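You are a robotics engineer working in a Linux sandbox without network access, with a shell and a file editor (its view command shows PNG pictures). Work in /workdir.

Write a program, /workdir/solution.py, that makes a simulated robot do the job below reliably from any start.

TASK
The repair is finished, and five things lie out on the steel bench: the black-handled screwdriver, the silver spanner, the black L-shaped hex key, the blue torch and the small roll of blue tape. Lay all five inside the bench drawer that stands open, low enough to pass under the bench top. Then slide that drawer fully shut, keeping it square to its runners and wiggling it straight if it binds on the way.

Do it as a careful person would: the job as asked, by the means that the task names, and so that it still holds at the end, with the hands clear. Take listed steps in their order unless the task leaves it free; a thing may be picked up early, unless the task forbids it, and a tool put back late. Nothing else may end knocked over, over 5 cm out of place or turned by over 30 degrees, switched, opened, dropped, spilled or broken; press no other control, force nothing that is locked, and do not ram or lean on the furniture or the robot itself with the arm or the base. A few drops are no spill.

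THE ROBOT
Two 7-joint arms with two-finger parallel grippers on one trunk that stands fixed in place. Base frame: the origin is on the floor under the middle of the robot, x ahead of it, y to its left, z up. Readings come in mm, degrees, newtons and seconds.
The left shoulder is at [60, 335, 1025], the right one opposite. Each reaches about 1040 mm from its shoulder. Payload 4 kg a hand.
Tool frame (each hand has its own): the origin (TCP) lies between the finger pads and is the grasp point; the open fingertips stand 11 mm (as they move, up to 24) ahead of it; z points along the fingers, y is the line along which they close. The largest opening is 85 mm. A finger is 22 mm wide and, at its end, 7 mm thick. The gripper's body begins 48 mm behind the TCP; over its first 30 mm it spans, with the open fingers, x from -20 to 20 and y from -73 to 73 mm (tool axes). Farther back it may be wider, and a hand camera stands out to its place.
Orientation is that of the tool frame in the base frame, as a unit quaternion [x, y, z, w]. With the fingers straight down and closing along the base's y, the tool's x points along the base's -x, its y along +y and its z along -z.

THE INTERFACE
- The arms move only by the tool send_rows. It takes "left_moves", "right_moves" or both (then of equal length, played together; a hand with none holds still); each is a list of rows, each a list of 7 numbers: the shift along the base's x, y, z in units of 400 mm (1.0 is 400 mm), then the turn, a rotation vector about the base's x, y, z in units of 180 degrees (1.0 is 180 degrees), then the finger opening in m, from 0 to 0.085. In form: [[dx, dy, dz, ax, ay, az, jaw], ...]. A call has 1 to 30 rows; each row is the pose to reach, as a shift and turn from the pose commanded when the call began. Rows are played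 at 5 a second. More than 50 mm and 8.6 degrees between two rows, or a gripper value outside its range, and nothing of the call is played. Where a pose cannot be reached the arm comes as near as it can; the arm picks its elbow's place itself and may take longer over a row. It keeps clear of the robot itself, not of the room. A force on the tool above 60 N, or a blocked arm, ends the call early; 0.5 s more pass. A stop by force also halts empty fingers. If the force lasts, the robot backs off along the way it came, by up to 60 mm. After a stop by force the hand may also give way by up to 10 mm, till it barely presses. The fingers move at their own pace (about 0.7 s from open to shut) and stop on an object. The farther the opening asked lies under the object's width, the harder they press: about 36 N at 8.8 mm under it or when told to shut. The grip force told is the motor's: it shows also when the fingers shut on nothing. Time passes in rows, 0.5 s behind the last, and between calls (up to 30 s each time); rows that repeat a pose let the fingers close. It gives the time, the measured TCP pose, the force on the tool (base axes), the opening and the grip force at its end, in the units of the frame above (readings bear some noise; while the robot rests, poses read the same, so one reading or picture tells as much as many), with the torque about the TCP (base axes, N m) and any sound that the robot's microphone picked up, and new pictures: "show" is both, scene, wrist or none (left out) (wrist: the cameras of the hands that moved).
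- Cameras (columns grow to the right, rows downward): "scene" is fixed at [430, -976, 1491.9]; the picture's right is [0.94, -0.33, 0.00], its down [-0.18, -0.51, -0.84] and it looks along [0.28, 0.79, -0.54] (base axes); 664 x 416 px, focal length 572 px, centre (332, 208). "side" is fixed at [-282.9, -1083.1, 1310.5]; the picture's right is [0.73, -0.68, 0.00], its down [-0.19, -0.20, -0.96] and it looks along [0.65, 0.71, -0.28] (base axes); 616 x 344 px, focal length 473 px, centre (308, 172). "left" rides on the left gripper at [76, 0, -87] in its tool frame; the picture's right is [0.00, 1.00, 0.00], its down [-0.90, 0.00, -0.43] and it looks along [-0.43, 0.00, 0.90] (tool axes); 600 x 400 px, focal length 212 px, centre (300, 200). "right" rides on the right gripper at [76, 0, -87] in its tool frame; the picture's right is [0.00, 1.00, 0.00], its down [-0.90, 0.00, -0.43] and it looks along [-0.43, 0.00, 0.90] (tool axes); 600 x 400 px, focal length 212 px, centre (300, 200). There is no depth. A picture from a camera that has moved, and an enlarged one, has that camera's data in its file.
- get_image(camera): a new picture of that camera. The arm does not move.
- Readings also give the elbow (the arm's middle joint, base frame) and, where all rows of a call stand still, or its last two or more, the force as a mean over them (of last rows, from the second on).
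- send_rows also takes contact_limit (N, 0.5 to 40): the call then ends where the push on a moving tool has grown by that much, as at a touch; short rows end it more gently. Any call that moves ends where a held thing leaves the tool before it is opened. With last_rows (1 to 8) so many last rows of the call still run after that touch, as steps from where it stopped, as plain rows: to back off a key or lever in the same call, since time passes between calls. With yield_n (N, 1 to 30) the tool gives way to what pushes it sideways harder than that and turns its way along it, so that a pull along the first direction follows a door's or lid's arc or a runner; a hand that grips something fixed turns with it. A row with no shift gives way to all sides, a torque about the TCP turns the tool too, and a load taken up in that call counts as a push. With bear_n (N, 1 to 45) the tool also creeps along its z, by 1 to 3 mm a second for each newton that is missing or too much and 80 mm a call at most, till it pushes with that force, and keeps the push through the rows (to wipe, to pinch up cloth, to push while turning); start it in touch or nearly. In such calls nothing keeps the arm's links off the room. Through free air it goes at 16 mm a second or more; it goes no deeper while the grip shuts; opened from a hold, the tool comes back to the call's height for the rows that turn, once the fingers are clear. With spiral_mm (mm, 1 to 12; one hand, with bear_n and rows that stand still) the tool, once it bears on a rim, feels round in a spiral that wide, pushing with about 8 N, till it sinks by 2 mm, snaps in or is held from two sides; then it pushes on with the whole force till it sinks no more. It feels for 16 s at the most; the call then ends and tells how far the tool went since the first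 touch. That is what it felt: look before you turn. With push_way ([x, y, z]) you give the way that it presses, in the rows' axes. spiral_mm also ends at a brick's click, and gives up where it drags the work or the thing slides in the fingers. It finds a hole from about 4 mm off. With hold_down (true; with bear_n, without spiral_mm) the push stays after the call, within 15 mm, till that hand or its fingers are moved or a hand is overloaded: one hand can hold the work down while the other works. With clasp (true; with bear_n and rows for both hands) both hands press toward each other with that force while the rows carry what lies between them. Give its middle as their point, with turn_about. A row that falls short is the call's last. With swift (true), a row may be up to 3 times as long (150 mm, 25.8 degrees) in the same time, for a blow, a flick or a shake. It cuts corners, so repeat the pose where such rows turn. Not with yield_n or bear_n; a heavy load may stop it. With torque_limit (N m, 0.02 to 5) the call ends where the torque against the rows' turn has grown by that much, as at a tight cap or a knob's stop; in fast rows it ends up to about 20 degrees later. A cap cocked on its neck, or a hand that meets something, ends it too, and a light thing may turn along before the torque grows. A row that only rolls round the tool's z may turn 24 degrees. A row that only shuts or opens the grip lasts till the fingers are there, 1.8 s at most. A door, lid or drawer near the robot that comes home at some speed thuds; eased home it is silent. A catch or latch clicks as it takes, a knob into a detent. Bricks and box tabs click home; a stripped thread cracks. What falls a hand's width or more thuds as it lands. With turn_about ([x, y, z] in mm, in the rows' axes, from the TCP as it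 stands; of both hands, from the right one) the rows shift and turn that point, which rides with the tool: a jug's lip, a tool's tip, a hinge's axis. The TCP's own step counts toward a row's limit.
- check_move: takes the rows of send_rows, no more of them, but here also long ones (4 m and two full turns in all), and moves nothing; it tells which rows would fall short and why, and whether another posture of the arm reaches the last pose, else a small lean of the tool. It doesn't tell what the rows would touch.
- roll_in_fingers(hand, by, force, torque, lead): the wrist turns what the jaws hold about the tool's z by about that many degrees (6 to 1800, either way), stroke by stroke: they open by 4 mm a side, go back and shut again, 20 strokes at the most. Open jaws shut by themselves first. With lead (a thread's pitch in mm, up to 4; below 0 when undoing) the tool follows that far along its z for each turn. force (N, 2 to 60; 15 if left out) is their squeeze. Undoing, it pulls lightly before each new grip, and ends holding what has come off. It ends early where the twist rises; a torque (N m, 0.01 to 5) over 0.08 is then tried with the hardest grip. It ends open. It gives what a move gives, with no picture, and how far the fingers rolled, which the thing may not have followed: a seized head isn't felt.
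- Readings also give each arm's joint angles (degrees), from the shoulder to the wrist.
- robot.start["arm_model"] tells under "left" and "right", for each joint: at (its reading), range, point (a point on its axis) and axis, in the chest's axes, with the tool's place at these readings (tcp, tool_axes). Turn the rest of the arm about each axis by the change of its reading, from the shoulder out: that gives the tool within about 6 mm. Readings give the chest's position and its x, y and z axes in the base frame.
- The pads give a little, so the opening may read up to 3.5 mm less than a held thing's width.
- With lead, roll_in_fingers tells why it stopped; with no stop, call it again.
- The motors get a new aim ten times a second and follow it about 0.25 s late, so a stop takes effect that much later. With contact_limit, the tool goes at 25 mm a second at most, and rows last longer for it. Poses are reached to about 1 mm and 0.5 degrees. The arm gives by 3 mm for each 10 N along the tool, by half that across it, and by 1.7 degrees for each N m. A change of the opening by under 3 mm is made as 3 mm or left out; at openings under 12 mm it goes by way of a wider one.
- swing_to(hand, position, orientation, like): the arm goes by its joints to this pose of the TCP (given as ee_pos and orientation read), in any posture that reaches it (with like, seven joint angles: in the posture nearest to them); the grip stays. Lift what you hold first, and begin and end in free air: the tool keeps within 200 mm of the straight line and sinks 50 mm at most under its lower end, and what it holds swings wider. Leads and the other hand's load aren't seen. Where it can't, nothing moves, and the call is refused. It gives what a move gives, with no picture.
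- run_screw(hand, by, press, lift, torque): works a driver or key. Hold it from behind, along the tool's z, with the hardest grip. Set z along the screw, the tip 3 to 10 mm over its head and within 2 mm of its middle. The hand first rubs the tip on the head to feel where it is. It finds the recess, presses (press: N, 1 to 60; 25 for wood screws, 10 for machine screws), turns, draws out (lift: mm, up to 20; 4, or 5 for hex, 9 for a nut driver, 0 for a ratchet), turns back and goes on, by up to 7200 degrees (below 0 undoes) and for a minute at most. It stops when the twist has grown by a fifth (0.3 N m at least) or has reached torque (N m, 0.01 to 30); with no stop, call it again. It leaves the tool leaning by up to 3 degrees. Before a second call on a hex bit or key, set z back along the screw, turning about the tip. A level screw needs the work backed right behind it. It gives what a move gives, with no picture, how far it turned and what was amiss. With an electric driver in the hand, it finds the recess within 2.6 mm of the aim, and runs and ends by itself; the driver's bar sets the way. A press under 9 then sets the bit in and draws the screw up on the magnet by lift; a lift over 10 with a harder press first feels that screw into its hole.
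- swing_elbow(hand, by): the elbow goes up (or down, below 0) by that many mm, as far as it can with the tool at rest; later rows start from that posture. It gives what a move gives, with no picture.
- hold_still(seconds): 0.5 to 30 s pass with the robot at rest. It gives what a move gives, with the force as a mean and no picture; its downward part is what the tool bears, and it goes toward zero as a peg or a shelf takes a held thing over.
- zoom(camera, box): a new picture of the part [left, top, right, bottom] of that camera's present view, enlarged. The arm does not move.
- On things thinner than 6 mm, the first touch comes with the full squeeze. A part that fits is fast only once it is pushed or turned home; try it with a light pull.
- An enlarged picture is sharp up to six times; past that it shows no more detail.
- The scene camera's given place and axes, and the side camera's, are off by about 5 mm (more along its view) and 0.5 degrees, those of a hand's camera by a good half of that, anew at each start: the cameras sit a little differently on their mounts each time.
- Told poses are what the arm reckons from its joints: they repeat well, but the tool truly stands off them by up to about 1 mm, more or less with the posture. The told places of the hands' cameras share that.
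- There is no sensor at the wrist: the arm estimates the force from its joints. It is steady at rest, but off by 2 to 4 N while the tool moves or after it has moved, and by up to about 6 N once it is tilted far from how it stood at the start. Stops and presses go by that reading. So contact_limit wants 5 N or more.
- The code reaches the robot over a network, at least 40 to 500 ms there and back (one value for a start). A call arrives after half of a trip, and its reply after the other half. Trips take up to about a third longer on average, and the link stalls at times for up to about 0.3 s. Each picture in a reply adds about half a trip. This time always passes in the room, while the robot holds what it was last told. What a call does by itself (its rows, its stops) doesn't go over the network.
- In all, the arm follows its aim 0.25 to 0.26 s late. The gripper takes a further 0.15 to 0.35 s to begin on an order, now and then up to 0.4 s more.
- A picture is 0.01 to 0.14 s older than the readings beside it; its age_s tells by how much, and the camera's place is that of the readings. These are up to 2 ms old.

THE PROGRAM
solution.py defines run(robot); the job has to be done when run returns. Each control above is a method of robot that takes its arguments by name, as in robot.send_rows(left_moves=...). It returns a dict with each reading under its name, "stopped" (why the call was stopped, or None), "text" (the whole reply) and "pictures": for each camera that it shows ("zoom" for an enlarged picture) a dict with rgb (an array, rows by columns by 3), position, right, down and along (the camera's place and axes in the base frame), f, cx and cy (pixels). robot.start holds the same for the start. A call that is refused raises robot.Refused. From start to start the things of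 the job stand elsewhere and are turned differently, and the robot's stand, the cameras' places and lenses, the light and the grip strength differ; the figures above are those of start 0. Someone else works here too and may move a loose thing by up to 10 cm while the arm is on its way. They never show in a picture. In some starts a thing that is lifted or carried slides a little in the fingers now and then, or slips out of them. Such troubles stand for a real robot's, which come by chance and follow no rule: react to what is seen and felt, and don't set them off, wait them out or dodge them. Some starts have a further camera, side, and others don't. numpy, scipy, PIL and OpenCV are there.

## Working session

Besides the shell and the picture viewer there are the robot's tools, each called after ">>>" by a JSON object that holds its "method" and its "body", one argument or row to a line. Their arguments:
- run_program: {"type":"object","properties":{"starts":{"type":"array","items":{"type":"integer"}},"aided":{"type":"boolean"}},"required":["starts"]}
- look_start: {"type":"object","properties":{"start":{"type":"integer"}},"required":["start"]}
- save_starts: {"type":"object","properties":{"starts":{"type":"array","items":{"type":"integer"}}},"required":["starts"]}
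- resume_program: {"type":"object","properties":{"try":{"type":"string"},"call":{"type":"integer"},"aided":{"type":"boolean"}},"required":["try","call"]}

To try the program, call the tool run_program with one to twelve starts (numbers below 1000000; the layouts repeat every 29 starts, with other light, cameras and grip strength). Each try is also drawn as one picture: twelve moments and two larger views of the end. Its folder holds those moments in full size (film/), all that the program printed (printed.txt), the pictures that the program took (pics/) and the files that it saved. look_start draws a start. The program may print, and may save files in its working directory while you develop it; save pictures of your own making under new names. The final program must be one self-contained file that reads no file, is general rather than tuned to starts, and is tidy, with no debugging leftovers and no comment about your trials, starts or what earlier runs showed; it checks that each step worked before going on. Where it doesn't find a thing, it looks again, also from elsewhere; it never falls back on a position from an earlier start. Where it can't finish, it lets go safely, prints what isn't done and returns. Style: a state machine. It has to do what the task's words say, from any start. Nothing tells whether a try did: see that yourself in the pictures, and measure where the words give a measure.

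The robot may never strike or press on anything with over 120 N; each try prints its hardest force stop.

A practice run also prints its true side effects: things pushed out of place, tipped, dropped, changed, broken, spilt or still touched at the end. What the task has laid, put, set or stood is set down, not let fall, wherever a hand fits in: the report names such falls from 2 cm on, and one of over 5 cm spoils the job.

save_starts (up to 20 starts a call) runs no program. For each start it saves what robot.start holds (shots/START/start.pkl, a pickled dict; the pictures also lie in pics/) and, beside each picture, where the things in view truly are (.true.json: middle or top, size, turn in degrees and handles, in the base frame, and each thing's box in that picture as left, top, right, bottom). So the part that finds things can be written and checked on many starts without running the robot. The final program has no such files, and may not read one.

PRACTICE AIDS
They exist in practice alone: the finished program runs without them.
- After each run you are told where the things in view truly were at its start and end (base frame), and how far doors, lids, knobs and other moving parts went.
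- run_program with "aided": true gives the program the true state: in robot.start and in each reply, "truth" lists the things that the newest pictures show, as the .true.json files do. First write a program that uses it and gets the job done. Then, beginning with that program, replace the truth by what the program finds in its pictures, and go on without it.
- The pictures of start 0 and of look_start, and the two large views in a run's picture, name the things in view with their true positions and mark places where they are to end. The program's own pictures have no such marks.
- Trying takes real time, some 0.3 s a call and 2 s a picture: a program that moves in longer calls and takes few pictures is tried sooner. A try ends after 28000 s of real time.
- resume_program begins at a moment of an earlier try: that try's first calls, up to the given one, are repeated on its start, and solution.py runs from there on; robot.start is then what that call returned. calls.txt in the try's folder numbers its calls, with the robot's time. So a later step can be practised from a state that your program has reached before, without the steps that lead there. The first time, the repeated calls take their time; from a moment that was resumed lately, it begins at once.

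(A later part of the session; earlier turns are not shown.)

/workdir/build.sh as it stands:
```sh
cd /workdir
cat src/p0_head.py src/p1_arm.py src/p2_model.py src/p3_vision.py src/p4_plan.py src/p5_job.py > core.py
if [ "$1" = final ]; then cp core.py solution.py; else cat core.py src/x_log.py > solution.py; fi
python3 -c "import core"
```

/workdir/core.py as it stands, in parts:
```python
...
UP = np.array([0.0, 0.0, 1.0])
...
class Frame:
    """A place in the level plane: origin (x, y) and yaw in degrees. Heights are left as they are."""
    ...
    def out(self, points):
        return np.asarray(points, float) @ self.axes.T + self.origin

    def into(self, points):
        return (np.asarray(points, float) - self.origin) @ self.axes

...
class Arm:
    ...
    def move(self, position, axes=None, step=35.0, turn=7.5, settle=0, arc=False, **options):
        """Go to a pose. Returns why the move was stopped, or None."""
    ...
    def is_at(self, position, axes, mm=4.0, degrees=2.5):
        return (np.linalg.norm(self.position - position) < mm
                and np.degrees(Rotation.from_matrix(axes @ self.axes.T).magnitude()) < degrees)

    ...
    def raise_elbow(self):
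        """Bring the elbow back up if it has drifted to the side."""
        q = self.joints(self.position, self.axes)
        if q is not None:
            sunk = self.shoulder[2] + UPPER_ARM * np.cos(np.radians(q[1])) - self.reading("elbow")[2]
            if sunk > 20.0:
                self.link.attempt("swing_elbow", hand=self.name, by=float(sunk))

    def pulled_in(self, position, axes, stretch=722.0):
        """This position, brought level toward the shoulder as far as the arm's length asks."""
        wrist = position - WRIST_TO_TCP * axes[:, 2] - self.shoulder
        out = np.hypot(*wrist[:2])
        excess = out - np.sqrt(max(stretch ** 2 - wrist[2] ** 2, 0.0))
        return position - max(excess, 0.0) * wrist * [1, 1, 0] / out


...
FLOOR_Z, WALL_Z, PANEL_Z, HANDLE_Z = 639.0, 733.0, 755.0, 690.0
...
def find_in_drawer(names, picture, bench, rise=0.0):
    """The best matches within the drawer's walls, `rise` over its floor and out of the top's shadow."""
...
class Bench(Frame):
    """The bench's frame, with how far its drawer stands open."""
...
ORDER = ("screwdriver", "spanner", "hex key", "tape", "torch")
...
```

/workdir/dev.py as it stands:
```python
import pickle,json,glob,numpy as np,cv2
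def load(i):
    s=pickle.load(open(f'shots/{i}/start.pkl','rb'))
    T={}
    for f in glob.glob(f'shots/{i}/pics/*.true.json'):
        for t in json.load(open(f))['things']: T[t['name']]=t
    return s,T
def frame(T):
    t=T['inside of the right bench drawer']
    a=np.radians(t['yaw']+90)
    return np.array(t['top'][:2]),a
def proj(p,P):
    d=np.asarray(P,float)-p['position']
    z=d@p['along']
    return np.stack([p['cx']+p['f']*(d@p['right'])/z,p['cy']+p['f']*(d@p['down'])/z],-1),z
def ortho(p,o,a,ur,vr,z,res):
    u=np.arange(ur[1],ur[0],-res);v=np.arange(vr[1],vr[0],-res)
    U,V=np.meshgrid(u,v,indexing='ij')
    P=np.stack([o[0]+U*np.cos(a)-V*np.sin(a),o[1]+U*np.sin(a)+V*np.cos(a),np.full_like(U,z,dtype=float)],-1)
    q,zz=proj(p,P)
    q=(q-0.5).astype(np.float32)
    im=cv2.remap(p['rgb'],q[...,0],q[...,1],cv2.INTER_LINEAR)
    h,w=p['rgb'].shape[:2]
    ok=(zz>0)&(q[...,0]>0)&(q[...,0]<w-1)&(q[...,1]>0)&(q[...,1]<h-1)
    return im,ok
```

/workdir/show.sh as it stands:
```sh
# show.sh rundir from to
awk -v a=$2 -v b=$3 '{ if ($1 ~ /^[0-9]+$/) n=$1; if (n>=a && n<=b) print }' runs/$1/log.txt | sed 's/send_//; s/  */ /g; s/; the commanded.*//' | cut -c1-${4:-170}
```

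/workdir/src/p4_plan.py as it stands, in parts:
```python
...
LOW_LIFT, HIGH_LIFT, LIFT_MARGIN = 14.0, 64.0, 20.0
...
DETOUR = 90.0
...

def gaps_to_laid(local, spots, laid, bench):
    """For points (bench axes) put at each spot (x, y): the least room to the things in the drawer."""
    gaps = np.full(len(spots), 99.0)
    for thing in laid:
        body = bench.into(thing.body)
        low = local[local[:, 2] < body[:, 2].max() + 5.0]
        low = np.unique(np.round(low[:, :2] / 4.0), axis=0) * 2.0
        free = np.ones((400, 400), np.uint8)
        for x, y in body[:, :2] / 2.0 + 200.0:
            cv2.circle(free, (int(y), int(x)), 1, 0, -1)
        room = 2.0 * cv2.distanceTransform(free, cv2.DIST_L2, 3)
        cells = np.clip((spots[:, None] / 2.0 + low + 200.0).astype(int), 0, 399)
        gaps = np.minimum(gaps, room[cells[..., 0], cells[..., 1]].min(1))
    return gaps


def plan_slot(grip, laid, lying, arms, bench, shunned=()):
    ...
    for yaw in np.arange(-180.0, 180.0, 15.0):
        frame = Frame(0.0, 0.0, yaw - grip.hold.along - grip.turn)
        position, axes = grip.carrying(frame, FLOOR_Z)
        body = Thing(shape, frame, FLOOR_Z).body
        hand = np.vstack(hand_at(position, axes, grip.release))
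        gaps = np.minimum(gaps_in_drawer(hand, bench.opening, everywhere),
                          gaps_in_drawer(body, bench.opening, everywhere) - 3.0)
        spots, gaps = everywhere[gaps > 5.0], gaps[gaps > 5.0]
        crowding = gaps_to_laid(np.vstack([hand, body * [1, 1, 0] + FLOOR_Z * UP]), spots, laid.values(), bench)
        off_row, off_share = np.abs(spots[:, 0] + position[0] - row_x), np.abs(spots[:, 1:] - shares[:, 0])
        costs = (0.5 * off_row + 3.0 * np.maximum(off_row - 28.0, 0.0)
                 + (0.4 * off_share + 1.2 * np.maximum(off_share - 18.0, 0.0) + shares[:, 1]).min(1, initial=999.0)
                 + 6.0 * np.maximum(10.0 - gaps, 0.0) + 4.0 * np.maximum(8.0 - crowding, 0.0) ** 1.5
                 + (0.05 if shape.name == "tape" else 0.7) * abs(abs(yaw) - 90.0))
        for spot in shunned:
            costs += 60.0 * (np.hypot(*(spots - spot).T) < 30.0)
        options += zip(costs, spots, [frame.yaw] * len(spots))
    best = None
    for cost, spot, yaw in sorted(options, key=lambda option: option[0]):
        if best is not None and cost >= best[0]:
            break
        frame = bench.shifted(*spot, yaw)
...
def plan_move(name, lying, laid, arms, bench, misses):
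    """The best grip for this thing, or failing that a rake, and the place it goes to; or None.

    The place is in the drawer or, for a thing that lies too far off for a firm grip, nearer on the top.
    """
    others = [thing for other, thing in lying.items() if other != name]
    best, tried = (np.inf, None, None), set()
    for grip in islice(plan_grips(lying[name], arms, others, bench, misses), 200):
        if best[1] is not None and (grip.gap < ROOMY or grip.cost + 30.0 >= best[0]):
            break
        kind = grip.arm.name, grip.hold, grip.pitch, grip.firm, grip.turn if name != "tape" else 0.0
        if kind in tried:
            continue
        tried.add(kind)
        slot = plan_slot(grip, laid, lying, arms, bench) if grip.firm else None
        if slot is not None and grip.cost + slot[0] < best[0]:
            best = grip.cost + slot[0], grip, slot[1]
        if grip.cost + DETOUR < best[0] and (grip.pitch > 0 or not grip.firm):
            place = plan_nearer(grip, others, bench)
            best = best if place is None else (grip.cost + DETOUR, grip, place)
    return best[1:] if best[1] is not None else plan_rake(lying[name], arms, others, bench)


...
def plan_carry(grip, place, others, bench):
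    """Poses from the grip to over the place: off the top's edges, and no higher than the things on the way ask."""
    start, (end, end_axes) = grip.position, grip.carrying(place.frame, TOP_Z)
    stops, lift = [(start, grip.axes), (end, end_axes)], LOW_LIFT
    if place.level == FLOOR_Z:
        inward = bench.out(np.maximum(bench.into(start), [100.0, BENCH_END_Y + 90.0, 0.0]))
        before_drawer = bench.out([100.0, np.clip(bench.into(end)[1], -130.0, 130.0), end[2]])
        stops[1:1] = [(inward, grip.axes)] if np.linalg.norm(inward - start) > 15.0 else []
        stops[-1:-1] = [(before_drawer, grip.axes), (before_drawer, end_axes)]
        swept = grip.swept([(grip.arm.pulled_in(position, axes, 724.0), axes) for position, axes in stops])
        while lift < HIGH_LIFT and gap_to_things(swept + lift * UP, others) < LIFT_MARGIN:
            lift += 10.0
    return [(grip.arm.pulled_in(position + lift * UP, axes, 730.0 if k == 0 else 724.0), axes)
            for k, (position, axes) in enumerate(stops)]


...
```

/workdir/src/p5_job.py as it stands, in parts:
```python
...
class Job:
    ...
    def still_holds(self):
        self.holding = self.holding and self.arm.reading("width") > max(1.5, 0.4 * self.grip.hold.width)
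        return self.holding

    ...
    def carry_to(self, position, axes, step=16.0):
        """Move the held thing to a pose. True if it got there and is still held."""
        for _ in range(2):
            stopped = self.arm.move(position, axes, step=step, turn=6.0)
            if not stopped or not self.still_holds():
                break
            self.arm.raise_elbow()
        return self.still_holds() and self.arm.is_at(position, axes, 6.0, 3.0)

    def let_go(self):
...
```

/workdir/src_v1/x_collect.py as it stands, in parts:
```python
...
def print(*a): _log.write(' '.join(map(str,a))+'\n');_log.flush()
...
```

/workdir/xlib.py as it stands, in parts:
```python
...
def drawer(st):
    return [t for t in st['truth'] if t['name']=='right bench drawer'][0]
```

View /workdir/v/a.png

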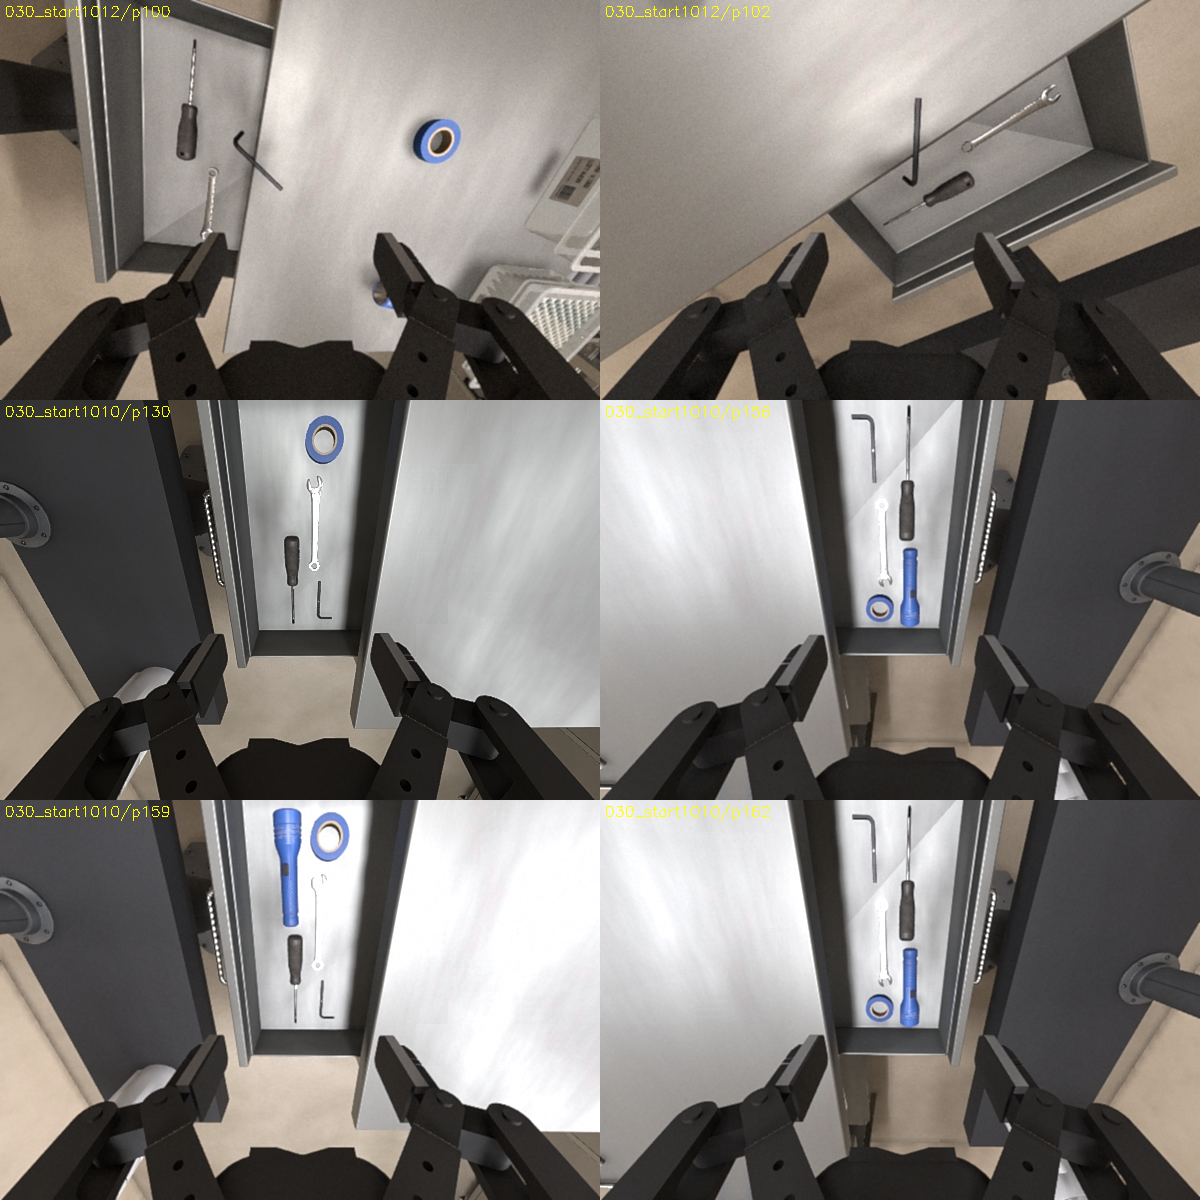

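```bash
cd /workdir && cat > e17.py <<'EOF'
from core import *
import glob,pickle,sys
for a in sys.argv[1:]:
    f=glob.glob('runs/'+a+'*.pkl')[0]
    d=pickle.load(open(f,'rb'));B=Bench(Frame(*d['bench'][:3]),d['bench'][3])
    r=find_in_drawer(ORDER,d['pic'],B)
    print(a,' | '.join(f"{n[:2]} {t.score:.2f} {B.into(t.middle)[:2].round()}" for n,t in r.items()))
EOF
python3 e17.py 030_start1010/p130 030_start1010/p156 030_start1010/p159 030_start1010/p162; sh show.sh 029_start17 150 215 150 | grep -v SEEN; sh show.sh 030_start1008 150 170 150 | grep -v SEEN
```

```text
030_start1010/p130 ta 0.90 [-67. 154.] | sc 0.85 [-123.  -93.] | he 0.96 [ -51. -139.] | sp 0.68 [-79.  18.]
030_start1010/p156 to 0.81 [-132.  115.] | ta 0.82 [-66. 156.] | sc 0.82 [-124.  -92.] | he 0.88 [ -52. -140.] | sp 0.35 [-78.  22.]
030_start1010/p159 to 0.90 [-129.  107.] | ta 0.89 [-63. 156.] | sc 0.80 [-121.  -92.] | he 0.94 [ -49. -140.] | sp 0.32 [-101. -207.]
030_start1010/p162 to 0.80 [-132.  115.] | ta 0.81 [-66. 156.] | sc 0.83 [-124.  -92.] | he 0.90 [ -52. -140.] | sp 0.31 [-78.  22.]
 150 t316 r 8 6.0 [ 254.8 -199.5 830.1] w 54.3 F [1.2, 0.2, -0.7] q3 -19.9 
 151 t318 r 5 6.0 [ 258. -196.5 825.1] w 54.3 F [2.3, -0.9, -0.9] q3 -19.5 
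 152 t320 r 3 [ 257.9 -196.8 825.2] w 29.9 F [0.7, -0.8, -1.4] q3 -19.5 
STATE carry torch
 153 t321 r 2 [ 258.2 -194.8 838.7] w 29.9 F [1.4, 0.9, -3.4] q3 -19.0 
 154 t324 r 16 [ 27.1 -285.9 839.6] w 29.9 F [2.8, 0.4, -3.2] q3 -43.5 
STATE set_down torch
 155 t326 r 2 8.0 [ 27.6 -285. 833.2] w 29.9 F [2.1, -0.3, -2.9] q3 -44.5 
 156 t327 r 6 8.0 [ 28.2 -284.9 825.3] w 29.9 F [0.8, 1.3, -2.0] q3 -44.4 
 157 t329 r 3 [ 28.3 -285.2 825.2] w 40.8 F [1.8, -0.2, -2.0] q3 -43.9 
 158 t331 r 4 [ 27.5 -284.4 864.7] w 40.8 F [3.0, 1.0, -1.0] q3 -42.6 
 159 t332 r 2 [ 27.8 -284.7 905.2] w 40.8 F [1.0, 0.3, -1.2] q3 -40.1 
STATE choose torch
STATE inspect torch
 160 t335 r 7 [ 28.1 -285. 905.2] w 85.3 F [-0.4, 1.1, 0.9] q3 4.3 
 161 t336 r 2 [ 52. -253.8 958.1] w 85.3 F [0.3, -0.1, -0.1] q3 4.4 
 162 get_image
 GRIP right hold -18.0 turn 0.0 pitch 0 roll 0 open 54.0 firm True gap 99 pos [ 55. -246.7 825.8] place [-132. -108. 658.] 105
STATE approach torch
 163 t339 r 2 [ 54.4 -246.4 904.7] w 85.3 F [0.6, -0.7, 0.6] q3 4.1 
 164 t340 r 3 [ 55.1 -247.4 871.5] w 85.3 F [-0.8, 0.1, -0.9] q3 3.8 
 165 get_image
 REFIT 0.92 [0.4 0.3] 0.0
STATE grasp torch
 166 t342 r 3 [ 55.2 -247.3 870.5] w 54.1 F [-0.3, 0.1, -1.0] q3 3.8 
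 167 t344 r 8 6.0 [ 55.1 -246.5 832.9] w 54.1 F [-0.1, 0.4, 1.5] q3 3.8 
 168 t346 r 5 6.0 [ 55.6 -246.5 826.3] w 54.1 F [-1.3, 0.0, 1.4] q3 3.8 
 169 t348 r 3 [ 55.3 -247.1 827.4] w 29.9 F [0.2, 0.1, 1.9] q3 3.6 
STATE carry torch
 170 t349 r 2 [ 54.8 -246.1 839.1] w 29.9 F [-0.2, 0.5, -2.9] q3 3.6 
 171 t350 r 3 [ 98.1 -246.8 842. ] w 28.9 F [-1.4, -0.1, 1.4] q3 3.8 
 172 t352 r 8 [ 68.1 -138.5 842.1] w 28.9 F [1.7, -1.3, 4.0] q3 3.8 
 173 t355 r 9 [ 68.1 -136.1 841.9] w 28.9 F [1.2, -0.3, 6.6] q3 -2.0 
 174 t358 r 13 [-129.3 -126.4 833.3] w 28.9 F [0.6, -1.1, -1.9] q3 -2.3 
STATE put_back torch
 175 t359 r 4 [-129.3 -126.1 890.3] w 28.9 F [-0.9, -0.3, -3.5] q3 -1.0 
 176 t363 r 14 [ 55.4 -247.1 889.4] w 28.9 F [-1.3, 0.6, -1.9] q3 10.6 
 177 t366 r 12 8.0 [ 55.6 -246.7 844.2] w 28.3 F [0.0, 0.4, -2.3] q3 9.5 row 12 (right hand): TOUCH 
 178 t367 r 3 8.0 [ 55.2 -246.8 844.4] w 28.3 F [-0.7, -1.6, -0.8] q3 9.4 row 3 (right hand): TOUCH 
 179 t369 r 3 [ 55.3 -246.6 844.3] w 40.8 F [0.0, -0.9, -1.5] q3 9.7 
 180 t370 r 4 [ 55.2 -246.6 884.8] w 40.8 F [-0.6, -1.2, -0.4] q3 9.7 
 181 t371 r 1 [ 55.1 -247.3 903.9] w 40.8 F [-0.2, 0.0, 0.1] q3 9.6 
STATE inspect torch
 182 t372 r 2 [ 47. -255.8 957.4] w 85.3 F [1.6, -0.1, -0.2] q3 9.5 
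 183 get_image
 GRIP right hold -18.0 turn 180.0 pitch 0 roll 0 open 54.0 firm True gap 99 pos [ 44.6 -248. 825.8] place [-132. -108. 658.] 105
STATE approach torch
 184 t377 r 12 [ 46.2 -251.9 930.7] w 85.3 F [-0.1, 0.4, -0.7] q3 22.9 
 185 t380 r 12 [ 44.6 -247.4 906. ] w 85.3 F [0.6, 0.7, 1.0] q3 38.6 
 186 t382 r 3 [ 44.8 -248.5 870.4] w 85.3 F [-0.9, 0.1, 1.1] q3 37.7 
 187 get_image
 REFIT 0.8 [-2.5 -5.3] -0.3
STATE grasp torch
 188 t384 r 3 [ 44.8 -248.3 870.5] w 54.1 F [-1.1, 0.2, 1.0] q3 37.7 
 189 t386 r 8 6.0 [ 44.9 -248.6 834.1] w 54.1 F [0.2, 0.1, -0.8] q3 36.9 
 190 t388 r 6 6.0 [ 44.4 -247.7 825.9] w 54.1 F [-0.9, 0.5, 0.3] q3 36.9 
 191 t390 r 3 [ 44.4 -248.1 825.8] w 29.9 F [0.1, 0.7, 0.4] q3 36.9 
STATE carry torch
 192 t390 r 2 [ 44. -247.5 839.7] w 29.9 F [-0.1, 0.2, -2.5] q3 37.1 
 193 t392 r 4 [ 98.4 -248.4 839.7] w 29.9 F [-0.8, 0.1, -1.6] q3 35.9 
 194 t394 r 8 [ 67.7 -137. 842.4] w 28.9 F [1.0, -0.2, 2.4] q3 35.5 
 195 t397 r 9 [ 67.9 -136.8 842.5] w 28.9 F [0.7, 0.5, 6.0] q3 33.0 
 196 t400 r 13 [-127.8 -127.1 834.5] w 28.3 F [0.5, -1.0, -1.2] q3 34.7 
STATE set_down torch
 197 t404 r 17 8.0 [-128.1 -126.2 750.8] w 28.3 F [-0.5, 2.6, -1.4] q3 30.6 
 198 t408 r 16 8.0 [-126. -125.8 684.4] w 28.1 F [-0.6, -0.4, -2.1] q3 26.3 row 16 (right hand): TOUCH 
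 199 t409 r 3 8.0 [-126.3 -124.9 682.9] w 28.1 F [-0.1, 0.3, -1.1] q3 26.6 row 3 (right hand): TOUCH 
 200 t412 r 10 [-128.5 -128.2 834.6] w 28.1 F [-0.3, 1.1, -2.7] q3 33.9 
 201 t413 r 1 [-126.7 -125. 833.6] w 28.1 F [-0.8, -0.1, -2.2] q3 33.8 
STATE set_down torch
 202 t417 r 17 8.0 [-126.5 -124.9 751.5] w 28.1 F [0.1, 0.1, -1.2] q3 29.5 
 203 t421 r 16 8.0 [-126.2 -125.1 683.1] w 28.1 F [0.8, 0.9, -2.5] q3 26.2 row 16 (right hand): TOUCH 
 204 t422 r 3 8.0 [-126.4 -125.4 683.2] w 28.1 F [0.3, 0.7, -2.2] q3 26.1 row 3 (right hand): TOUCH 
 205 t425 r 10 [-127.2 -124.5 833.4] w 28.1 F [-0.1, 0.7, -1.6] q3 32.5 
 206 t429 r 14 [-117. -99.4 833.3] w 28.1 F [0.4, -0.5, -1.0] q3 10.6 
 207 t432 r 14 [-107.4 -72. 834.1] w 28.1 F [0.0, 0.2, -1.0] q3 -9.6 
STATE set_down torch
 208 t436 r 17 8.0 [-107.4 -71.4 750.3] w 28.1 F [-0.1, 0.1, -0.6] q3 -8.9 
 209 t440 r 16 8.0 [-107.7 -71.8 683.7] w 28.1 F [0.1, 0.2, -0.3] q3 -8.1 row 16 (right hand): TOUCH 
 210 t441 r 3 8.0 [-106.9 -71.6 683.6] w 28.1 F [0.4, 0.1, 0.2] q3 -8.1 row 3 (right hand): TOUCH 
 211 t443 r 3 [-108.3 -71.9 683.5] w 40.8 F [0.7, 0.1, 1.0] q3 -8.1 
 212 t444 r 4 [-108.2 -71.9 722.8] w 40.8 F [1.0, 0.4, 0.8] q3 -8.8 
 213 t446 r 6 [-107.9 -72.4 905.3] w 40.8 F [0.3, 0.7, 0.6] q3 -11.5 
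STATE confirm torch
 214 t448 r 3 [-110.1 -9.7 986.4] w 85.3 F [-0.1, 0.1, 1.3] q3 -11.4 
 215 get_image
STATE choose torch
STATE take_stock torch
 150 get_image
 GRIP right hold 2.0 turn 180.0 pitch 0 roll 6 open 54.0 firm True gap 99 pos [ 235. -208.9 828. ] place [-128. 102. 658.] -90
STATE approach torch
 151 t353 r 2 [ 230.5 -210. 906.9] w 85.0 F [-0.9, -0.8, -3.0] q3 4.2 
 152 t355 r 3 [ 230.7 -209.7 870.8] w 85.0 F [0.0, -1.9, -0.9] q3 4.2 
 153 get_image
 REFIT 0.82 [-2.3 0.4] 0.1
STATE grasp torch
 154 t358 r 3 [ 230.6 -209.8 870.8] w 54.2 F [0.0, -1.9, -0.8] q3 4.2 
 155 t360 r 8 6.0 [ 234.2 -209.1 836.4] w 54.2 F [-3.3, 0.5, -0.8] q3 4.2 
 156 t362 r 6 6.0 [ 234.8 -208.6 827.7] w 54.2 F [-3.9, -1.1, 0.7] q3 4.1 
 157 t364 r 3 [ 234.9 -208.6 828.2] w 29.7 F [-3.9, -1.4, 0.6] q3 4.1 
STATE carry torch
 158 t365 r 2 [ 234.7 -208.7 841.3] w 29.7 F [-1.2, -1.6, -2.7] q3 4.1 
 159 t368 r 11 [167.5 -54.4 842. ] w 29.7 F [-0.2, -2.5, -4.0] q3 3.5 
 160 t371 r 11 [100.3 99.5 841.6] w 29.7 F [-0.4, -1.4, -3.5] q3 5.2 
 161 t375 r 15 [ 99.3 99.7 845.3] w 28.0 F [0.1, -0.5, 3.5] q3 -8.4 
 162 t379 r 14 [ 97.4 98.5 845.2] w 27.6 F [-1.4, -0.3, 6.6] q3 -17.9 
 163 t383 r 15 [-128.7 99. 836.1] w 27.3 F [-1.7, -0.8, -1.6] q3 -21.6 
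STATE set_down torch
 164 t388 r 17 8.0 [-129.4 100.1 753.4] w 27.3 F [-2.0, -0.9, -1.5] q3 -19.2 
 165 t392 r 16 8.0 [-127.5 100.6 684.5] w 27.3 F [-1.4, -1.0, -1.6] q3 -16.3 row 16 (right hand): TOUCH 
 166 t393 r 2 8.0 [-127.6 100.4 684.5] w 27.3 F [-0.9, -0.8, -1.9] q3 -16.2 row 2 (right hand): TOUCH 
 167 t396 r 3 [-128.6 100. 683.3] w 40.9 F [-0.8, -0.8, -1.5] q3 -16.1 
 168 t397 r 4 [-128.6 99.9 723.7] w 40.9 F [0.2, 0.7, -0.3] q3 -17.8 
 169 t399 r 6 [-128.5 99.8 905.1] w 40.9 F [-0.3, -0.6, -1.5] q3 -23.3 
STATE confirm torch
 170 t401 r 5 [-110.2 -10. 986.6] w 84.7 F [0.8, 1.2, -3.3] q3 -25.7 
```

```bash
cd /workdir && cat > e18.py <<'EOF'
import sys,glob,re
nm=sys.argv[1]
for pat in sys.argv[2:]:
  for d in sorted(glob.glob(f'runs/{pat}*/')):
    L=open(d+'log.txt').read().split('\n');st='';cur=None;g=''
    for l in L:
        if l.startswith('STATE'):
            w=l.split(' ',2);st=w[1];n=w[2][:2]
            if st=='carry' and n==nm: cur=[]
            elif st not in('set_down',) and cur is not None:
                print(d[5:],g,' '.join(cur));cur=None
        elif 'GRIP' in l: m=re.search(r'GRIP (\w)\w+ hold (\S+) turn (\S+) pitch (\S+) roll (\S+)',l);g=f'{m[1]} h{float(m[2]):.0f} p{m[4]} r{m[5]}'
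        elif cur is not None and re.match(r'\s+\d+ t',l):
            m=re.search(r'\[\s*(\S+)\s+(\S+)\s+(\S+)\s*\] w (\S+) F \[(\S+), (\S+), (\S+)\]',l)
            if float(m[4])<38 or nm=='ta': cur.append(f"{m[4]}/{float(m[7]):.0f}"+(f"@{float(m[3]):.0f}" if 'TOUCH' in l else ''))
EOF
python3 e18.py to 011 012 028 029 030_start1002 030_start1003 030_start1004 030_start1005 030_start1006 030_start1007 030_start1008 030_start1009 030_start101 | cut -c1-170
```

```text
011_start0/ r h2 p40 r6 29.7/-2 29.7/-2 29.7/-2 29.7/-1
011_start0/ r h2 p0 r0 29.7/-3 29.7/-2 29.7/-3 29.7/-2 29.7/-3 29.7/-1 29.7/-1 29.7/-2
011_start10/ r h-18 p20 r0 30.0/-0 30.0/1 30.0/-1 30.0/-1 29.6/1 29.6/2 29.6/5
011_start11/ r h2 p0 r12 28.8/-3 28.8/-1 28.8/-3 28.8/-2 28.8/-1 28.8/-2 28.8/2
011_start12/ r h2 p20 r6 29.7/-0 29.7/-2 29.7/-0 29.7/0 29.7/-2 29.7/-0 29.7/1
011_start6/ r h2 p0 r-12 28.8/-2 28.4/-1 28.4/-1 28.4/-2 28.4/-0 28.4/-1 28.4/0
011_start7/ r h2 p20 r0 29.5/-1 29.5/0 29.5/1 29.5/1 29.5/1 29.5/2 29.5/1
011_start8/ l h2 p0 r18 28.5/-1 0.0/-0
011_start8/ l h2 p10 r6 29.6/-1 29.6/-2 29.6/-3 29.6/-2 29.6/-2 29.6/-2 29.6/2
011_start9/ l h2 p10 r18 28.4/-4 28.4/-3 28.4/-4 28.4/-2 28.4/-2 28.4/-3 28.4/-4@679 28.4/-1@679
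012_start13/ r h2 p20 r0 29.6/-7 29.6/-3 29.6/-2 29.6/-4 29.6/-5 29.6/-5 29.6/-4 29.6/-4
012_start14/ r h66 p40 r0 35.6/1 0.0/1@855 0.0/1@849 0.0/0@846 0.0/0 0.0/-1
012_start14/ r h2 p10 r0 29.6/-2 29.6/-3 0.0/1
012_start14/ r h2 p10 r0 0.0/-0
012_start14/ r h2 p10 r0 29.6/-4 29.6/-1 29.6/-2 29.6/-1 29.6/-3 29.6/-2 29.6/-4
012_start17/ r h-58 p50 r0 29.9/-4 29.9/-4 29.9/-4 29.9/-1
012_start17/ r h2 p0 r0 29.6/-2 29.6/-2 29.6/-1 29.6/-2 29.6/-3 29.6/-2 29.6/-2 29.6/-2 29.6/2
012_start18/ r h2 p40 r6 29.4/-1 29.4/-2 29.4/-2 29.4/1
012_start18/ r h2 p0 r0 29.4/-2 29.4/-2 29.4/-1 29.4/-0 29.4/-1 29.4/-2 29.4/-3
012_start6/ r h2 p0 r-12 28.8/-2 28.8/-1 28.8/-2 28.4/-1 28.4/-2 28.4/-2 28.4/-2 28.4/-2@673 28.4/-2@673
012_start9/ l h2 p10 r18 28.4/-4 28.4/-2 28.4/-2 28.4/-4 28.4/-4 28.4/-2 28.4/-3 28.4/2
028_start1/ r h2 p30 r0 29.6/-1 29.6/-0 29.6/-0 29.6/2
028_start1/ r h-18 p20 r0 29.6/-2 29.6/-1 29.6/-3 29.6/-0 29.6/0 29.6/-0 29.6/0
028_start10/ r h-18 p20 r0 30.0/-2 30.0/0 29.6/1 29.6/-2 29.6/-0 29.6/-1 29.6/-1 29.6/1
028_start16/ l h2 p0 r12 28.8/-4 28.8/-1 28.8/-1 28.8/-0 28.8/0 28.8/-1 28.8/1
028_start21/ r h-18 p-10 r0 29.5/-3 29.5/-3 29.5/-3 29.5/-3 29.5/-3 29.5/-3 29.5/-2 29.5/-1 29.5/1
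028_start22/ r h-18 p0 r12 28.9/-3 28.9/-3 28.9/-2 28.9/-3 28.9/-2 28.9/-2 28.9/-2 28.9/1
028_start23/ r h-18 p-10 r18 28.3/-3 28.3/-2 28.3/-2 28.3/-3 28.3/-4 28.3/-3 28.3/0
028_start25/ r h66 p40 r0 
028_start25/ r h2 p0 r0 29.6/-3 29.6/-3 29.6/-2 29.6/-3 29.6/-3 29.6/-3 29.6/-3 29.6/1
028_start26/ r h2 p40 r6 29.5/-6 29.5/-5 29.5/-4 29.5/-1
028_start26/ r h2 p0 r0 29.5/-3 29.5/-3 29.5/-3 29.5/-2 29.5/-4 29.5/-3 29.5/-2
029_start15/ r h2 p50 r0 30.1/-2 30.1/-1 30.1/-1 30.1/-0
029_start15/ r h-18 p10 r0 29.4/-3 29.4/-3 29.4/-2 29.4/-2 29.4/-2 29.4/-3 29.4/-3
029_start17/ r h-58 p50 r0 29.9/-3 29.9/-3 29.9/-3 29.9/-2
029_start17/ r h-18 p0 r0 29.9/-3 28.9/1 28.9/4 28.9/7 28.9/-2
029_start17/ r h-18 p0 r0 29.9/-2 29.9/-2 28.9/2 28.9/6 28.3/-1 28.3/-1 28.1/-2@684 28.1/-1@683 28.1/-3 28.1/-2 28.1/-1 28.1/-2@683 28.1/-2@683 28.1/-2 28.1/-1 28.1/-1 28
029_start19/ r h2 p0 r0 29.6/-2 29.6/-2 29.6/-1 29.6/-2 29.6/-0 29.6/-1 29.6/-2@679 29.6/-0@679
029_start20/ r h-18 p10 r6 29.7/-2 29.7/-2 29.7/-2 29.7/-2 29.7/-1 29.7/-0 29.7/2
029_start21/ r h2 p0 r6 29.2/-3 29.2/-1 29.2/-2 29.2/-2 29.2/-2 29.2/-2 29.2/-0 29.2/-2 29.2/-2
029_start24/ r h2 p20 r18 28.4/-3 28.4/-2 28.4/-2 28.4/-3 28.4/-2 28.4/-2 28.4/1
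029_start27/ r h-18 p0 r-6 29.7/-1 29.7/0 29.7/-0 29.7/-1 29.7/-0 29.7/-1 29.7/0 29.7/2
029_start28/ r h2 p0 r0 29.5/-4 29.5/-3 29.5/-4 29.5/-2 29.5/-3 29.5/-3 29.5/-2 29.5/-3
030_start1002/ l h2 p0 r12 28.7/-1 28.7/0 28.7/-1 28.7/-2 28.7/-1 28.7/1 28.7/5
030_start1003/ r h-58 p50 r0 30.1/-2 28.0/2 28.0/2@840
030_start1003/ r h2 p0 r-6 29.6/-3 29.6/-2 29.6/-2 29.1/-3 29.1/-3 29.1/-2 29.1/-1 29.1/2
030_start1004/ r h2 p40 r6 29.6/-3 29.6/-1 29.6/0 29.6/0
030_start1004/ r h2 p0 r0 29.6/-4 29.6/-0 29.6/-2 29.6/-1 29.6/-1 29.6/-1 29.6/-1
030_start1005/ r h2 p0 r0 29.5/-4 30.0/3 29.5/6 29.5/-3 29.2/-1 29.2/-2@682 29.2/-1@682
030_start1006/ r h2 p20 r0 29.5/-5 29.5/-4 29.5/-3 29.5/-4 29.5/-4 29.5/-4 29.5/-3 29.5/-4
030_start1007/ r h2 p0 r12 29.1/-4 28.8/-3 28.8/-2 28.8/-2 28.5/-2 28.5/-3 28.5/-2@672 28.5/4
030_start1008/ r h2 p0 r6 29.7/-3 29.7/-4 29.7/-4 28.0/4 27.6/7 27.3/-2 27.3/-2 27.3/-2@684 27.3/-2@684
030_start1009/ r h-18 p-10 r18 28.4/-4 28.4/-2 28.4/-2 28.4/-2 28.4/-2 28.4/-3 28.4/1
030_start1010/ r h2 p20 r18 28.4/-3 28.4/-2 28.4/-1 28.4/-2 28.4/-1 28.4/-0 28.4/-1@679 28.4/-0@678
030_start1011/ r h66 p40 r0 
030_start1011/ r h2 p0 r0 29.6/-3 29.6/-2 29.6/-2 29.6/1 29.6/-2 29.6/-1 29.6/-3 29.6/-3 29.6/-1
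030_start1012/ r h2 p40 r6 29.6/-3 29.6/-3 29.6/-1 29.6/-2
030_start1012/ r h2 p0 r0 29.6/-3 29.6/-2 29.6/-3 29.6/-2 29.6/-1 29.6/-1 29.6/-1
```

```bash
cd /workdir && rm -rf src_v1 && cp -r src src_v1 && python3 - <<'EOF'
def sub(p, a, b):
    s=open(p).read(); assert s.count(a)==1,(p,a,s.count(a)); open(p,'w').write(s.replace(a,b))
P='src/p4_plan.py'; J='src/p5_job.py'
sub(P,'''    best, tried = (np.inf, None, None), set()
''','''    best, tried, near_enough = (np.inf, None, None), set(), False
''')
sub(P,'''        if grip.cost + DETOUR < best[0] and (grip.pitch > 0 or not grip.firm):
''','''        near_enough |= slot is not None and grip.pitch <= 0
        if grip.cost + DETOUR < best[0] and not near_enough and (grip.pitch > 0 or not grip.firm):
''')
sub(P,'''        crowding = gaps_to_laid(np.vstack([hand, body * [1, 1, 0] + FLOOR_Z * UP]), spots, laid.values(), bench)
''','''        crowding = crowding_at(np.vstack([hand, body * [1, 1, 0] + FLOOR_Z * UP]), spots, laid.values(), bench)
''')
sub(P,'''4.0 * np.maximum(8.0 - crowding, 0.0) ** 1.5
''','''crowding
''')
sub(P,'''def gaps_to_laid(local, spots, laid, bench):
    """For points (bench axes) put at each spot (x, y): the least room to the things in the drawer."""
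    gaps = np.full(len(spots), 99.0)
''','''def crowding_at(local, spots, laid, bench):
    """For points (bench axes) put at each spot (x, y): a cost for touching things in the drawer, thick ones most."""
    costs = np.zeros(len(spots))
''')
sub(P,'''        gaps = np.minimum(gaps, room[cells[..., 0], cells[..., 1]].min(1))
    return gaps
''','''        gaps = room[cells[..., 0], cells[..., 1]].min(1)
        costs += (4.0 if thing.shape.flat else 12.0) * np.maximum(8.0 - gaps, 0.0) ** 1.5
    return costs
''')
sub(P,'''        before_drawer = bench.out([100.0, np.clip(bench.into(end)[1], -130.0, 130.0), end[2]])
''','''        ys = np.linspace(*np.clip(bench.into([end, grip.arm.shoulder])[:, 1], -130.0, 130.0), 7)
        before_drawer = max((grip.arm.pulled_in(bench.out([100.0, y, end[2] + LOW_LIFT]), end_axes) - LOW_LIFT * UP
                             for y in ys), key=lambda position: min(bench.into(position)[0], 90.0))
''')
sub(J,'''            stopped = self.arm.move(position, axes, step=step, turn=6.0)
            if not stopped or not self.still_holds():
                break
            self.arm.raise_elbow()
        return self.still_holds() and self.arm.is_at(position, axes, 6.0, 3.0)
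''','''            self.arm.move(position, axes, step=step, turn=6.0)
            if not self.still_holds() or self.arm.is_at(position, axes, 6.0, 3.0):
                return self.holding
            self.arm.raise_elbow()
        return False
''')
EOF
sh build.sh; cat e4.py; python3 - <<'EOF'
import json,glob
for f in glob.glob('/workdir/shots/0/pics/*left*.true.json')[:1]+glob.glob('/workdir/shots/0/pics/*scene*.true.json')[:1]:
    for t in json.load(open(f))['things']:
        if t['name'] in('hex key',): print(t)
EOF
```

```text
from core import *
from dev import load,frame
import time,glob,pickle,sys
from multiprocessing import Pool
N={'screwdriver':'cross screwdriver','spanner':'spanner','hex key':'hex key','tape':'insulating tape','torch':'torch'}
def sim(i):
    t0=time.time()
    s,T=load(i);o,a=frame(T);B=Bench(Frame(*o,np.degrees(a)).shifted(-10),258)
    class R: start=s
    l=Link(R);arms=[Arm(l,h) for h in HANDS]
    ly={n:Thing(shapes()[n][0],Frame(*T[t]['centre'][:2],T[t]['yaw']),800) for n,t in N.items()};laid={};out=[];mx=0
    for n in ORDER:
        for rep in range(3):
            t=time.time();r=plan_move(n,ly,laid,arms,B,Counter());mx=max(mx,time.time()-t)
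            if r is None: out.append(n+' FAIL');break
            g,p=r;arms.sort(key=lambda a:a is not g.arm)
            if p.level==800:
                out.append(f"[{n[:2]} {g.arm.name[0]}{g.pitch}"+("R]" if isinstance(g,Rake) else f"/{g.roll} h{g.hold.x:.0f}]"));ly[n]=p;continue
            pos,ax=g.carrying(p.frame,639);hand=np.vstack(hand_at(pos,ax,g.release))
            gw=gaps_in_drawer(B.into(hand),260,np.zeros((1,2)))[0];gt=gap_to_things(np.vstack([hand,p.body*[1,1,0]+639*UP]),laid.values())
            x,y,_=B.into(p.middle)
            out.append(f"{n[:2]} {g.arm.name[0]}{g.pitch}/{g.roll} g{g.gap:.0f} ({x:.0f},{y:.0f}) w{gw:.0f} t{gt:.0f}".replace(' g99','').replace(' t99','').replace('l0/0','l').replace('r0/0','r'));laid[n]=p;del ly[n];break
    return f"{i} "+'|'.join(out)+f' {mx:.0f}s'
if __name__=='__main__':
    with Pool(2) as P:
        for r in P.imap(sim,range(29)): print(r)
{'name': 'hex key', 'centre': [772.0, -339.0, 803.0], 'size': [95.0, 36.0, 6.0], 'yaw': 117.0, 'tilt': 0, 'foot_top_z': [800.0, 806.0], 'handles': [[789.0, -341.0, 803.0]], 'box': [75, 280, 102, 303]}
{'name': 'hex key', 'centre': [772.0, -339.0, 803.0], 'size': [95.0, 36.0, 6.0], 'yaw': 117.0, 'tilt': 0, 'foot_top_z': [800.0, 806.0], 'handles': [[789.0, -341.0, 803.0]], 'box': [369, 300, 426, 328]}
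```

```bash
cd /workdir && time python3 e4.py | cut -c1-190
```

```text
0 [sc l20/18 h-46]|sc l (-123,90) w15|sp l10/0 (-75,18) w11 t20|[he r0/0 h44]|he r (-60,-138) w11 t25|ta l-10/0 (-57,144) w11 t11|[to r40/6 h2]|to r (-126,-108) w12 t14 1s
1 sc l (-123,-90) w15|sp r (-75,18) w11 t13|[he r10R]|he r (-60,-138) w11 t23|ta l10/0 (-75,156) w12 t23|[to r30/0 h2]|to r10/0 (-129,102) w11 t10 1s
2 sc l10/12 (-123,-90) w15|sp r (-75,18) w11 t20|he r (-60,-138) w11 t10|ta r20/0 g82 (-63,156) w10 t23|[to r30/-24 h2]|to r (-126,114) w12 t9 0s
3 sc l g81 (-123,-90) w15|sp l (-75,18) w11 t13|he r (-60,-138) w11 t23|ta l (-69,144) w11 t11|to r20/-18 g89 (-135,108) w13 t11 0s
4 sc l (-123,-90) w15|sp l (-75,-18) w11 t20|he r (-90,138) w11 t25|[ta r20/0 h0]|ta r-10/0 (-57,-144) w11 t11|to r10/0 (-129,108) w9 t8 1s
5 sc l (-123,90) w15|sp r20/0 (-75,18) w11 t20|he r (-60,-138) w11 t23|[ta l20/0 h0]|ta l-10/0 (-57,144) w11 t11|to r20/12 (-126,-108) w12 t14 1s
6 sc l0/6 (-123,-90) w15|sp l (-75,18) w11 t21|he r (-60,-138) w11 t10|ta l (-69,144) w11 t11|to r0/-12 (-129,108) w13 t7 0s
7 sc l (-123,90) w15|sp l (-75,18) w11 t20|he r (-90,-138) w11 t25|[ta l20/0 h0]|ta l-10/0 (-57,144) w11 t11|to r10/6 (-135,-120) w9 t8 2s
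8 sc l (-123,-90) w15|sp l g59 (-75,18) w11 t13|he r (-60,-138) w11 t23|ta l (-69,144) w11 t11|to r20/0 (-135,108) w10 t10 1s
9 sc l (-123,-90) w15|sp l (-75,18) w11 t8|he l (-60,-138) w11 t24|ta l10/0 (-87,150) w14 t10|[to l10/18 h2]|to l-10/6 (-135,102) w13 t9 5s
10 sc l (-123,-90) w15|sp l (-75,18) w11 t13|[he r0/0 h44]|he r g16 (-60,-138) w11 t23|ta r20/0 g38 (-63,156) w10 t23|to r20/0 (-138,114) w11 t10 0s
11 sc l10/12 (-123,90) w15|sp l g62 (-75,-102) w11 t29|he r (-90,138) w11 t13|ta r20/0 g18 (-66,36) w5 t6|to r10/0 (-126,-108) w12 t11 1s
12 sc r20/0 (-123,-90) w15|sp r (-75,18) w11 t13|he r (-60,-138) w11 t23|ta r20/0 g31 (-63,156) w10 t23|to r20/6 g94 (-126,108) w12 t10 0s
13 sc l (-123,-90) w15|sp l (-75,18) w11 t13|he r (-60,-138) w11 t23|ta l (-69,144) w11 t11|to r (-129,108) w9 t7 0s
14 sc l0/-6 (-123,90) w15|sp r0/-4 (-75,-102) w11 t29|he r (-60,138) w11 t23|ta l (-63,36) w8 t11|[to r40/0 h66]|to r (-126,-108) w12 t11 0s
15 [sc l20/18 h-46]|sc l10/0 g29 (-123,-90) w15|sp r (-75,18) w11 t20|he r (-60,-138) w11 t10|[ta l40/0 h0]|ta l (-69,144) w11 t10|[to r50/0 h2]|to r (-129,108) w9 t8 0s
16 sc l (-123,-90) w15|sp l (-75,18) w11 t13|he r (-60,-138) w11 t23|[ta l40R]|ta l20/0 g11 (-66,156) w10 t23|to l0/12 (-129,108) w13 t7 2s
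17 sc l20/0 (-123,90) w15|sp r10/0 (-75,102) w11 t10|he r (-90,-138) w11|[ta l40/0 h0]|ta l (-66,-48) w11 t13|[to r50/-12 h2]|to r (-129,-108) w12 t9 1s
18 sc l (-123,90) w15|sp r10/0 (-75,102) w11 t10|[he r0/0 h44]|he r (-60,-138) w11|[ta l50/0 h0]|ta l (-66,-48) w11 t13|[to r40/6 h2]|to r (-126,-108) w12 t14 0s
19 sc l (-123,90) w15|sp l (-75,-102) w11 t39|he r g39 (-60,138) w11 t10|ta l20/0 (-63,36) w10 t11|to r (-126,-108) w12 t11 0s
20 sc l (-123,-90) w15|sp l (-75,18) w11 t20|he r (-60,-138) w11 t10|[ta l30/0 h0]|ta l (-69,144) w11 t10|to r20/0 (-135,108) w10 t10 1s
21 [sc l50/0 h-46]|sc l10/0 g56 (-123,90) w15|sp l (-75,-102) w11 t32|[he r40R]|[he r20R]|he r g2 (-90,138) w11 t13|ta l20/0 (-66,36) w5 t6|to r (-126,-108) w12 t11 2s
22 sc l (-123,-90) w15|sp r (-75,18) w11 t20|he r g81 (-60,-138) w11 t10|[ta l50/0 h0]|ta l (-69,144) w11 t10|to r0/6 (-129,108) w9 t8 0s
23 sc l (-123,-90) w15|sp l g23 (-75,18) w11 t13|[he r20R]|he r (-60,-138) w11 t23|ta l (-69,144) w11 t11|to l20/0 (-135,108) w10 t10 0s
24 sc l (-123,-90) w15|sp l (-75,18) w11 t13|he r (-60,-138) w11 t23|ta l20/0 g61 (-63,156) w10 t23|to r20/18 g85 (-126,114) w12 t8 0s
25 sc l0/-6 (-123,90) w15|sp l (-75,102) w11 t10|he r (-90,-138) w11|ta r20/0 (-63,-36) w10 t12|[to r40/0 h66]|to r0/-6 (-129,-108) w12 t9 2s
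26 sc l10/0 (-123,90) w15|sp r (-75,102) w11 t12|[he r20R]|he r (-60,-138) w11|ta l20/0 (-63,-36) w10 t20|[to r40/6 h2]|to r (-126,-108) w12 t14 1s
27 sc r10/0 (-123,90) w15|sp r (-75,-18) w11 t14|he r (-90,138) w11 t13|ta r (-81,-150) w11 t17|to r-10/-6 (-135,-102) w13 t7 4s
28 sc l (-123,-90) w15|sp r (-75,18) w11 t13|he r (-60,-138) w11 t23|ta r (-81,150) w11 t16|to r-10/-18 (-129,102) w13 t7 2s
real	0m30.946s
user	0m57.427s
sys	0m2.960s
```

```bash
cd /workdir && cat > e19.py <<'EOF'
import sys,glob,re
from collections import Counter
C=Counter()
for pat in sys.argv[1:]:
  for d in sorted(glob.glob(f'runs/{pat}*/')):
    L=open(d+'log.txt').read().split('\n');st='';t0=None;out=[]
    for l in L:
        if l.startswith('STATE'):
            w=l.split(' ',2);st=w[1];n=w[2][:2]
            if st=='carry': t0=t;C[n,'lifts']+=1
            elif st!='set_down': t0=None
        elif re.match(r'\s+\d+ t',l):
            m=re.search(r' t(\d+) .*?\[\s*(\S+)\s+(\S+)\s+(\S+)\s*\] w (\S+) F',l);t=int(m[1])
            if t0 is not None and (float(m[5])<2 or 'held thing left' in l):
                out.append(f"{n}+{t-t0}s({float(m[2]):.0f},{float(m[3]):.0f},{float(m[4]):.0f})");t0=None
                C[n,'drawer' if float(m[2])<-20 else 'edge' if float(m[2])<45 else 'top']+=1
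    C['runs','']+=1
    if out: print(d[5:],' '.join(out))
print(sorted(C.items()))
EOF
python3 e19.py 010 011 012 028 029 030
```

```text
010_start4/ he+23s(-74,146,668) ta+3s(138,-83,855)
011_start10/ sc+2s(230,300,862) he+6s(70,-120,889)
011_start11/ sc+5s(152,149,894) sc+1s(185,186,861)
011_start6/ sp+2s(63,-83,854)
011_start8/ he+10s(-9,-146,856) to+3s(142,21,864)
011_start9/ sc+3s(96,107,858)
012_start13/ he+4s(101,-203,856) he+2s(149,-212,885) he+3s(100,-129,856)
012_start14/ to+8s(45,-222,855) to+6s(100,-112,859) to+1s(116,-123,860)
012_start17/ he+1s(85,-202,854) he+2s(88,-194,853) ta+5s(80,230,855)
012_start6/ sp+10s(15,24,857)
012_start9/ he+9s(101,130,857)
029_start17/ sc+4s(139,214,873)
029_start20/ he+5s(100,-130,839)
030_start1005/ sc+5s(103,245,860) he+4s(86,34,838) he+2s(100,46,838) he+3s(100,46,838)
030_start1006/ ta+4s(276,208,838)
030_start1007/ ta+7s(41,133,837) ta+16s(-66,138,770) he+2s(115,-201,836) he+5s(77,-6,839) he+2s(72,16,838)
030_start1010/ sc+5s(98,138,859) he+22s(-74,-146,669)
030_start1012/ he+5s(31,79,838)
[(('he', 'drawer'), 2), (('he', 'edge'), 2), (('he', 'lifts'), 67), (('he', 'top'), 14), (('runs', ''), 48), (('sc', 'lifts'), 59), (('sc', 'top'), 7), (('sp', 'edge'), 1), (('sp', 'lifts'), 49), (('sp', 'top'), 1), (('ta', 'drawer'), 1), (('ta', 'edge'), 1), (('ta', 'lifts'), 63), (('ta', 'top'), 3), (('to', 'edge'), 1), (('to', 'lifts'), 79), (('to', 'top'), 3)]
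```

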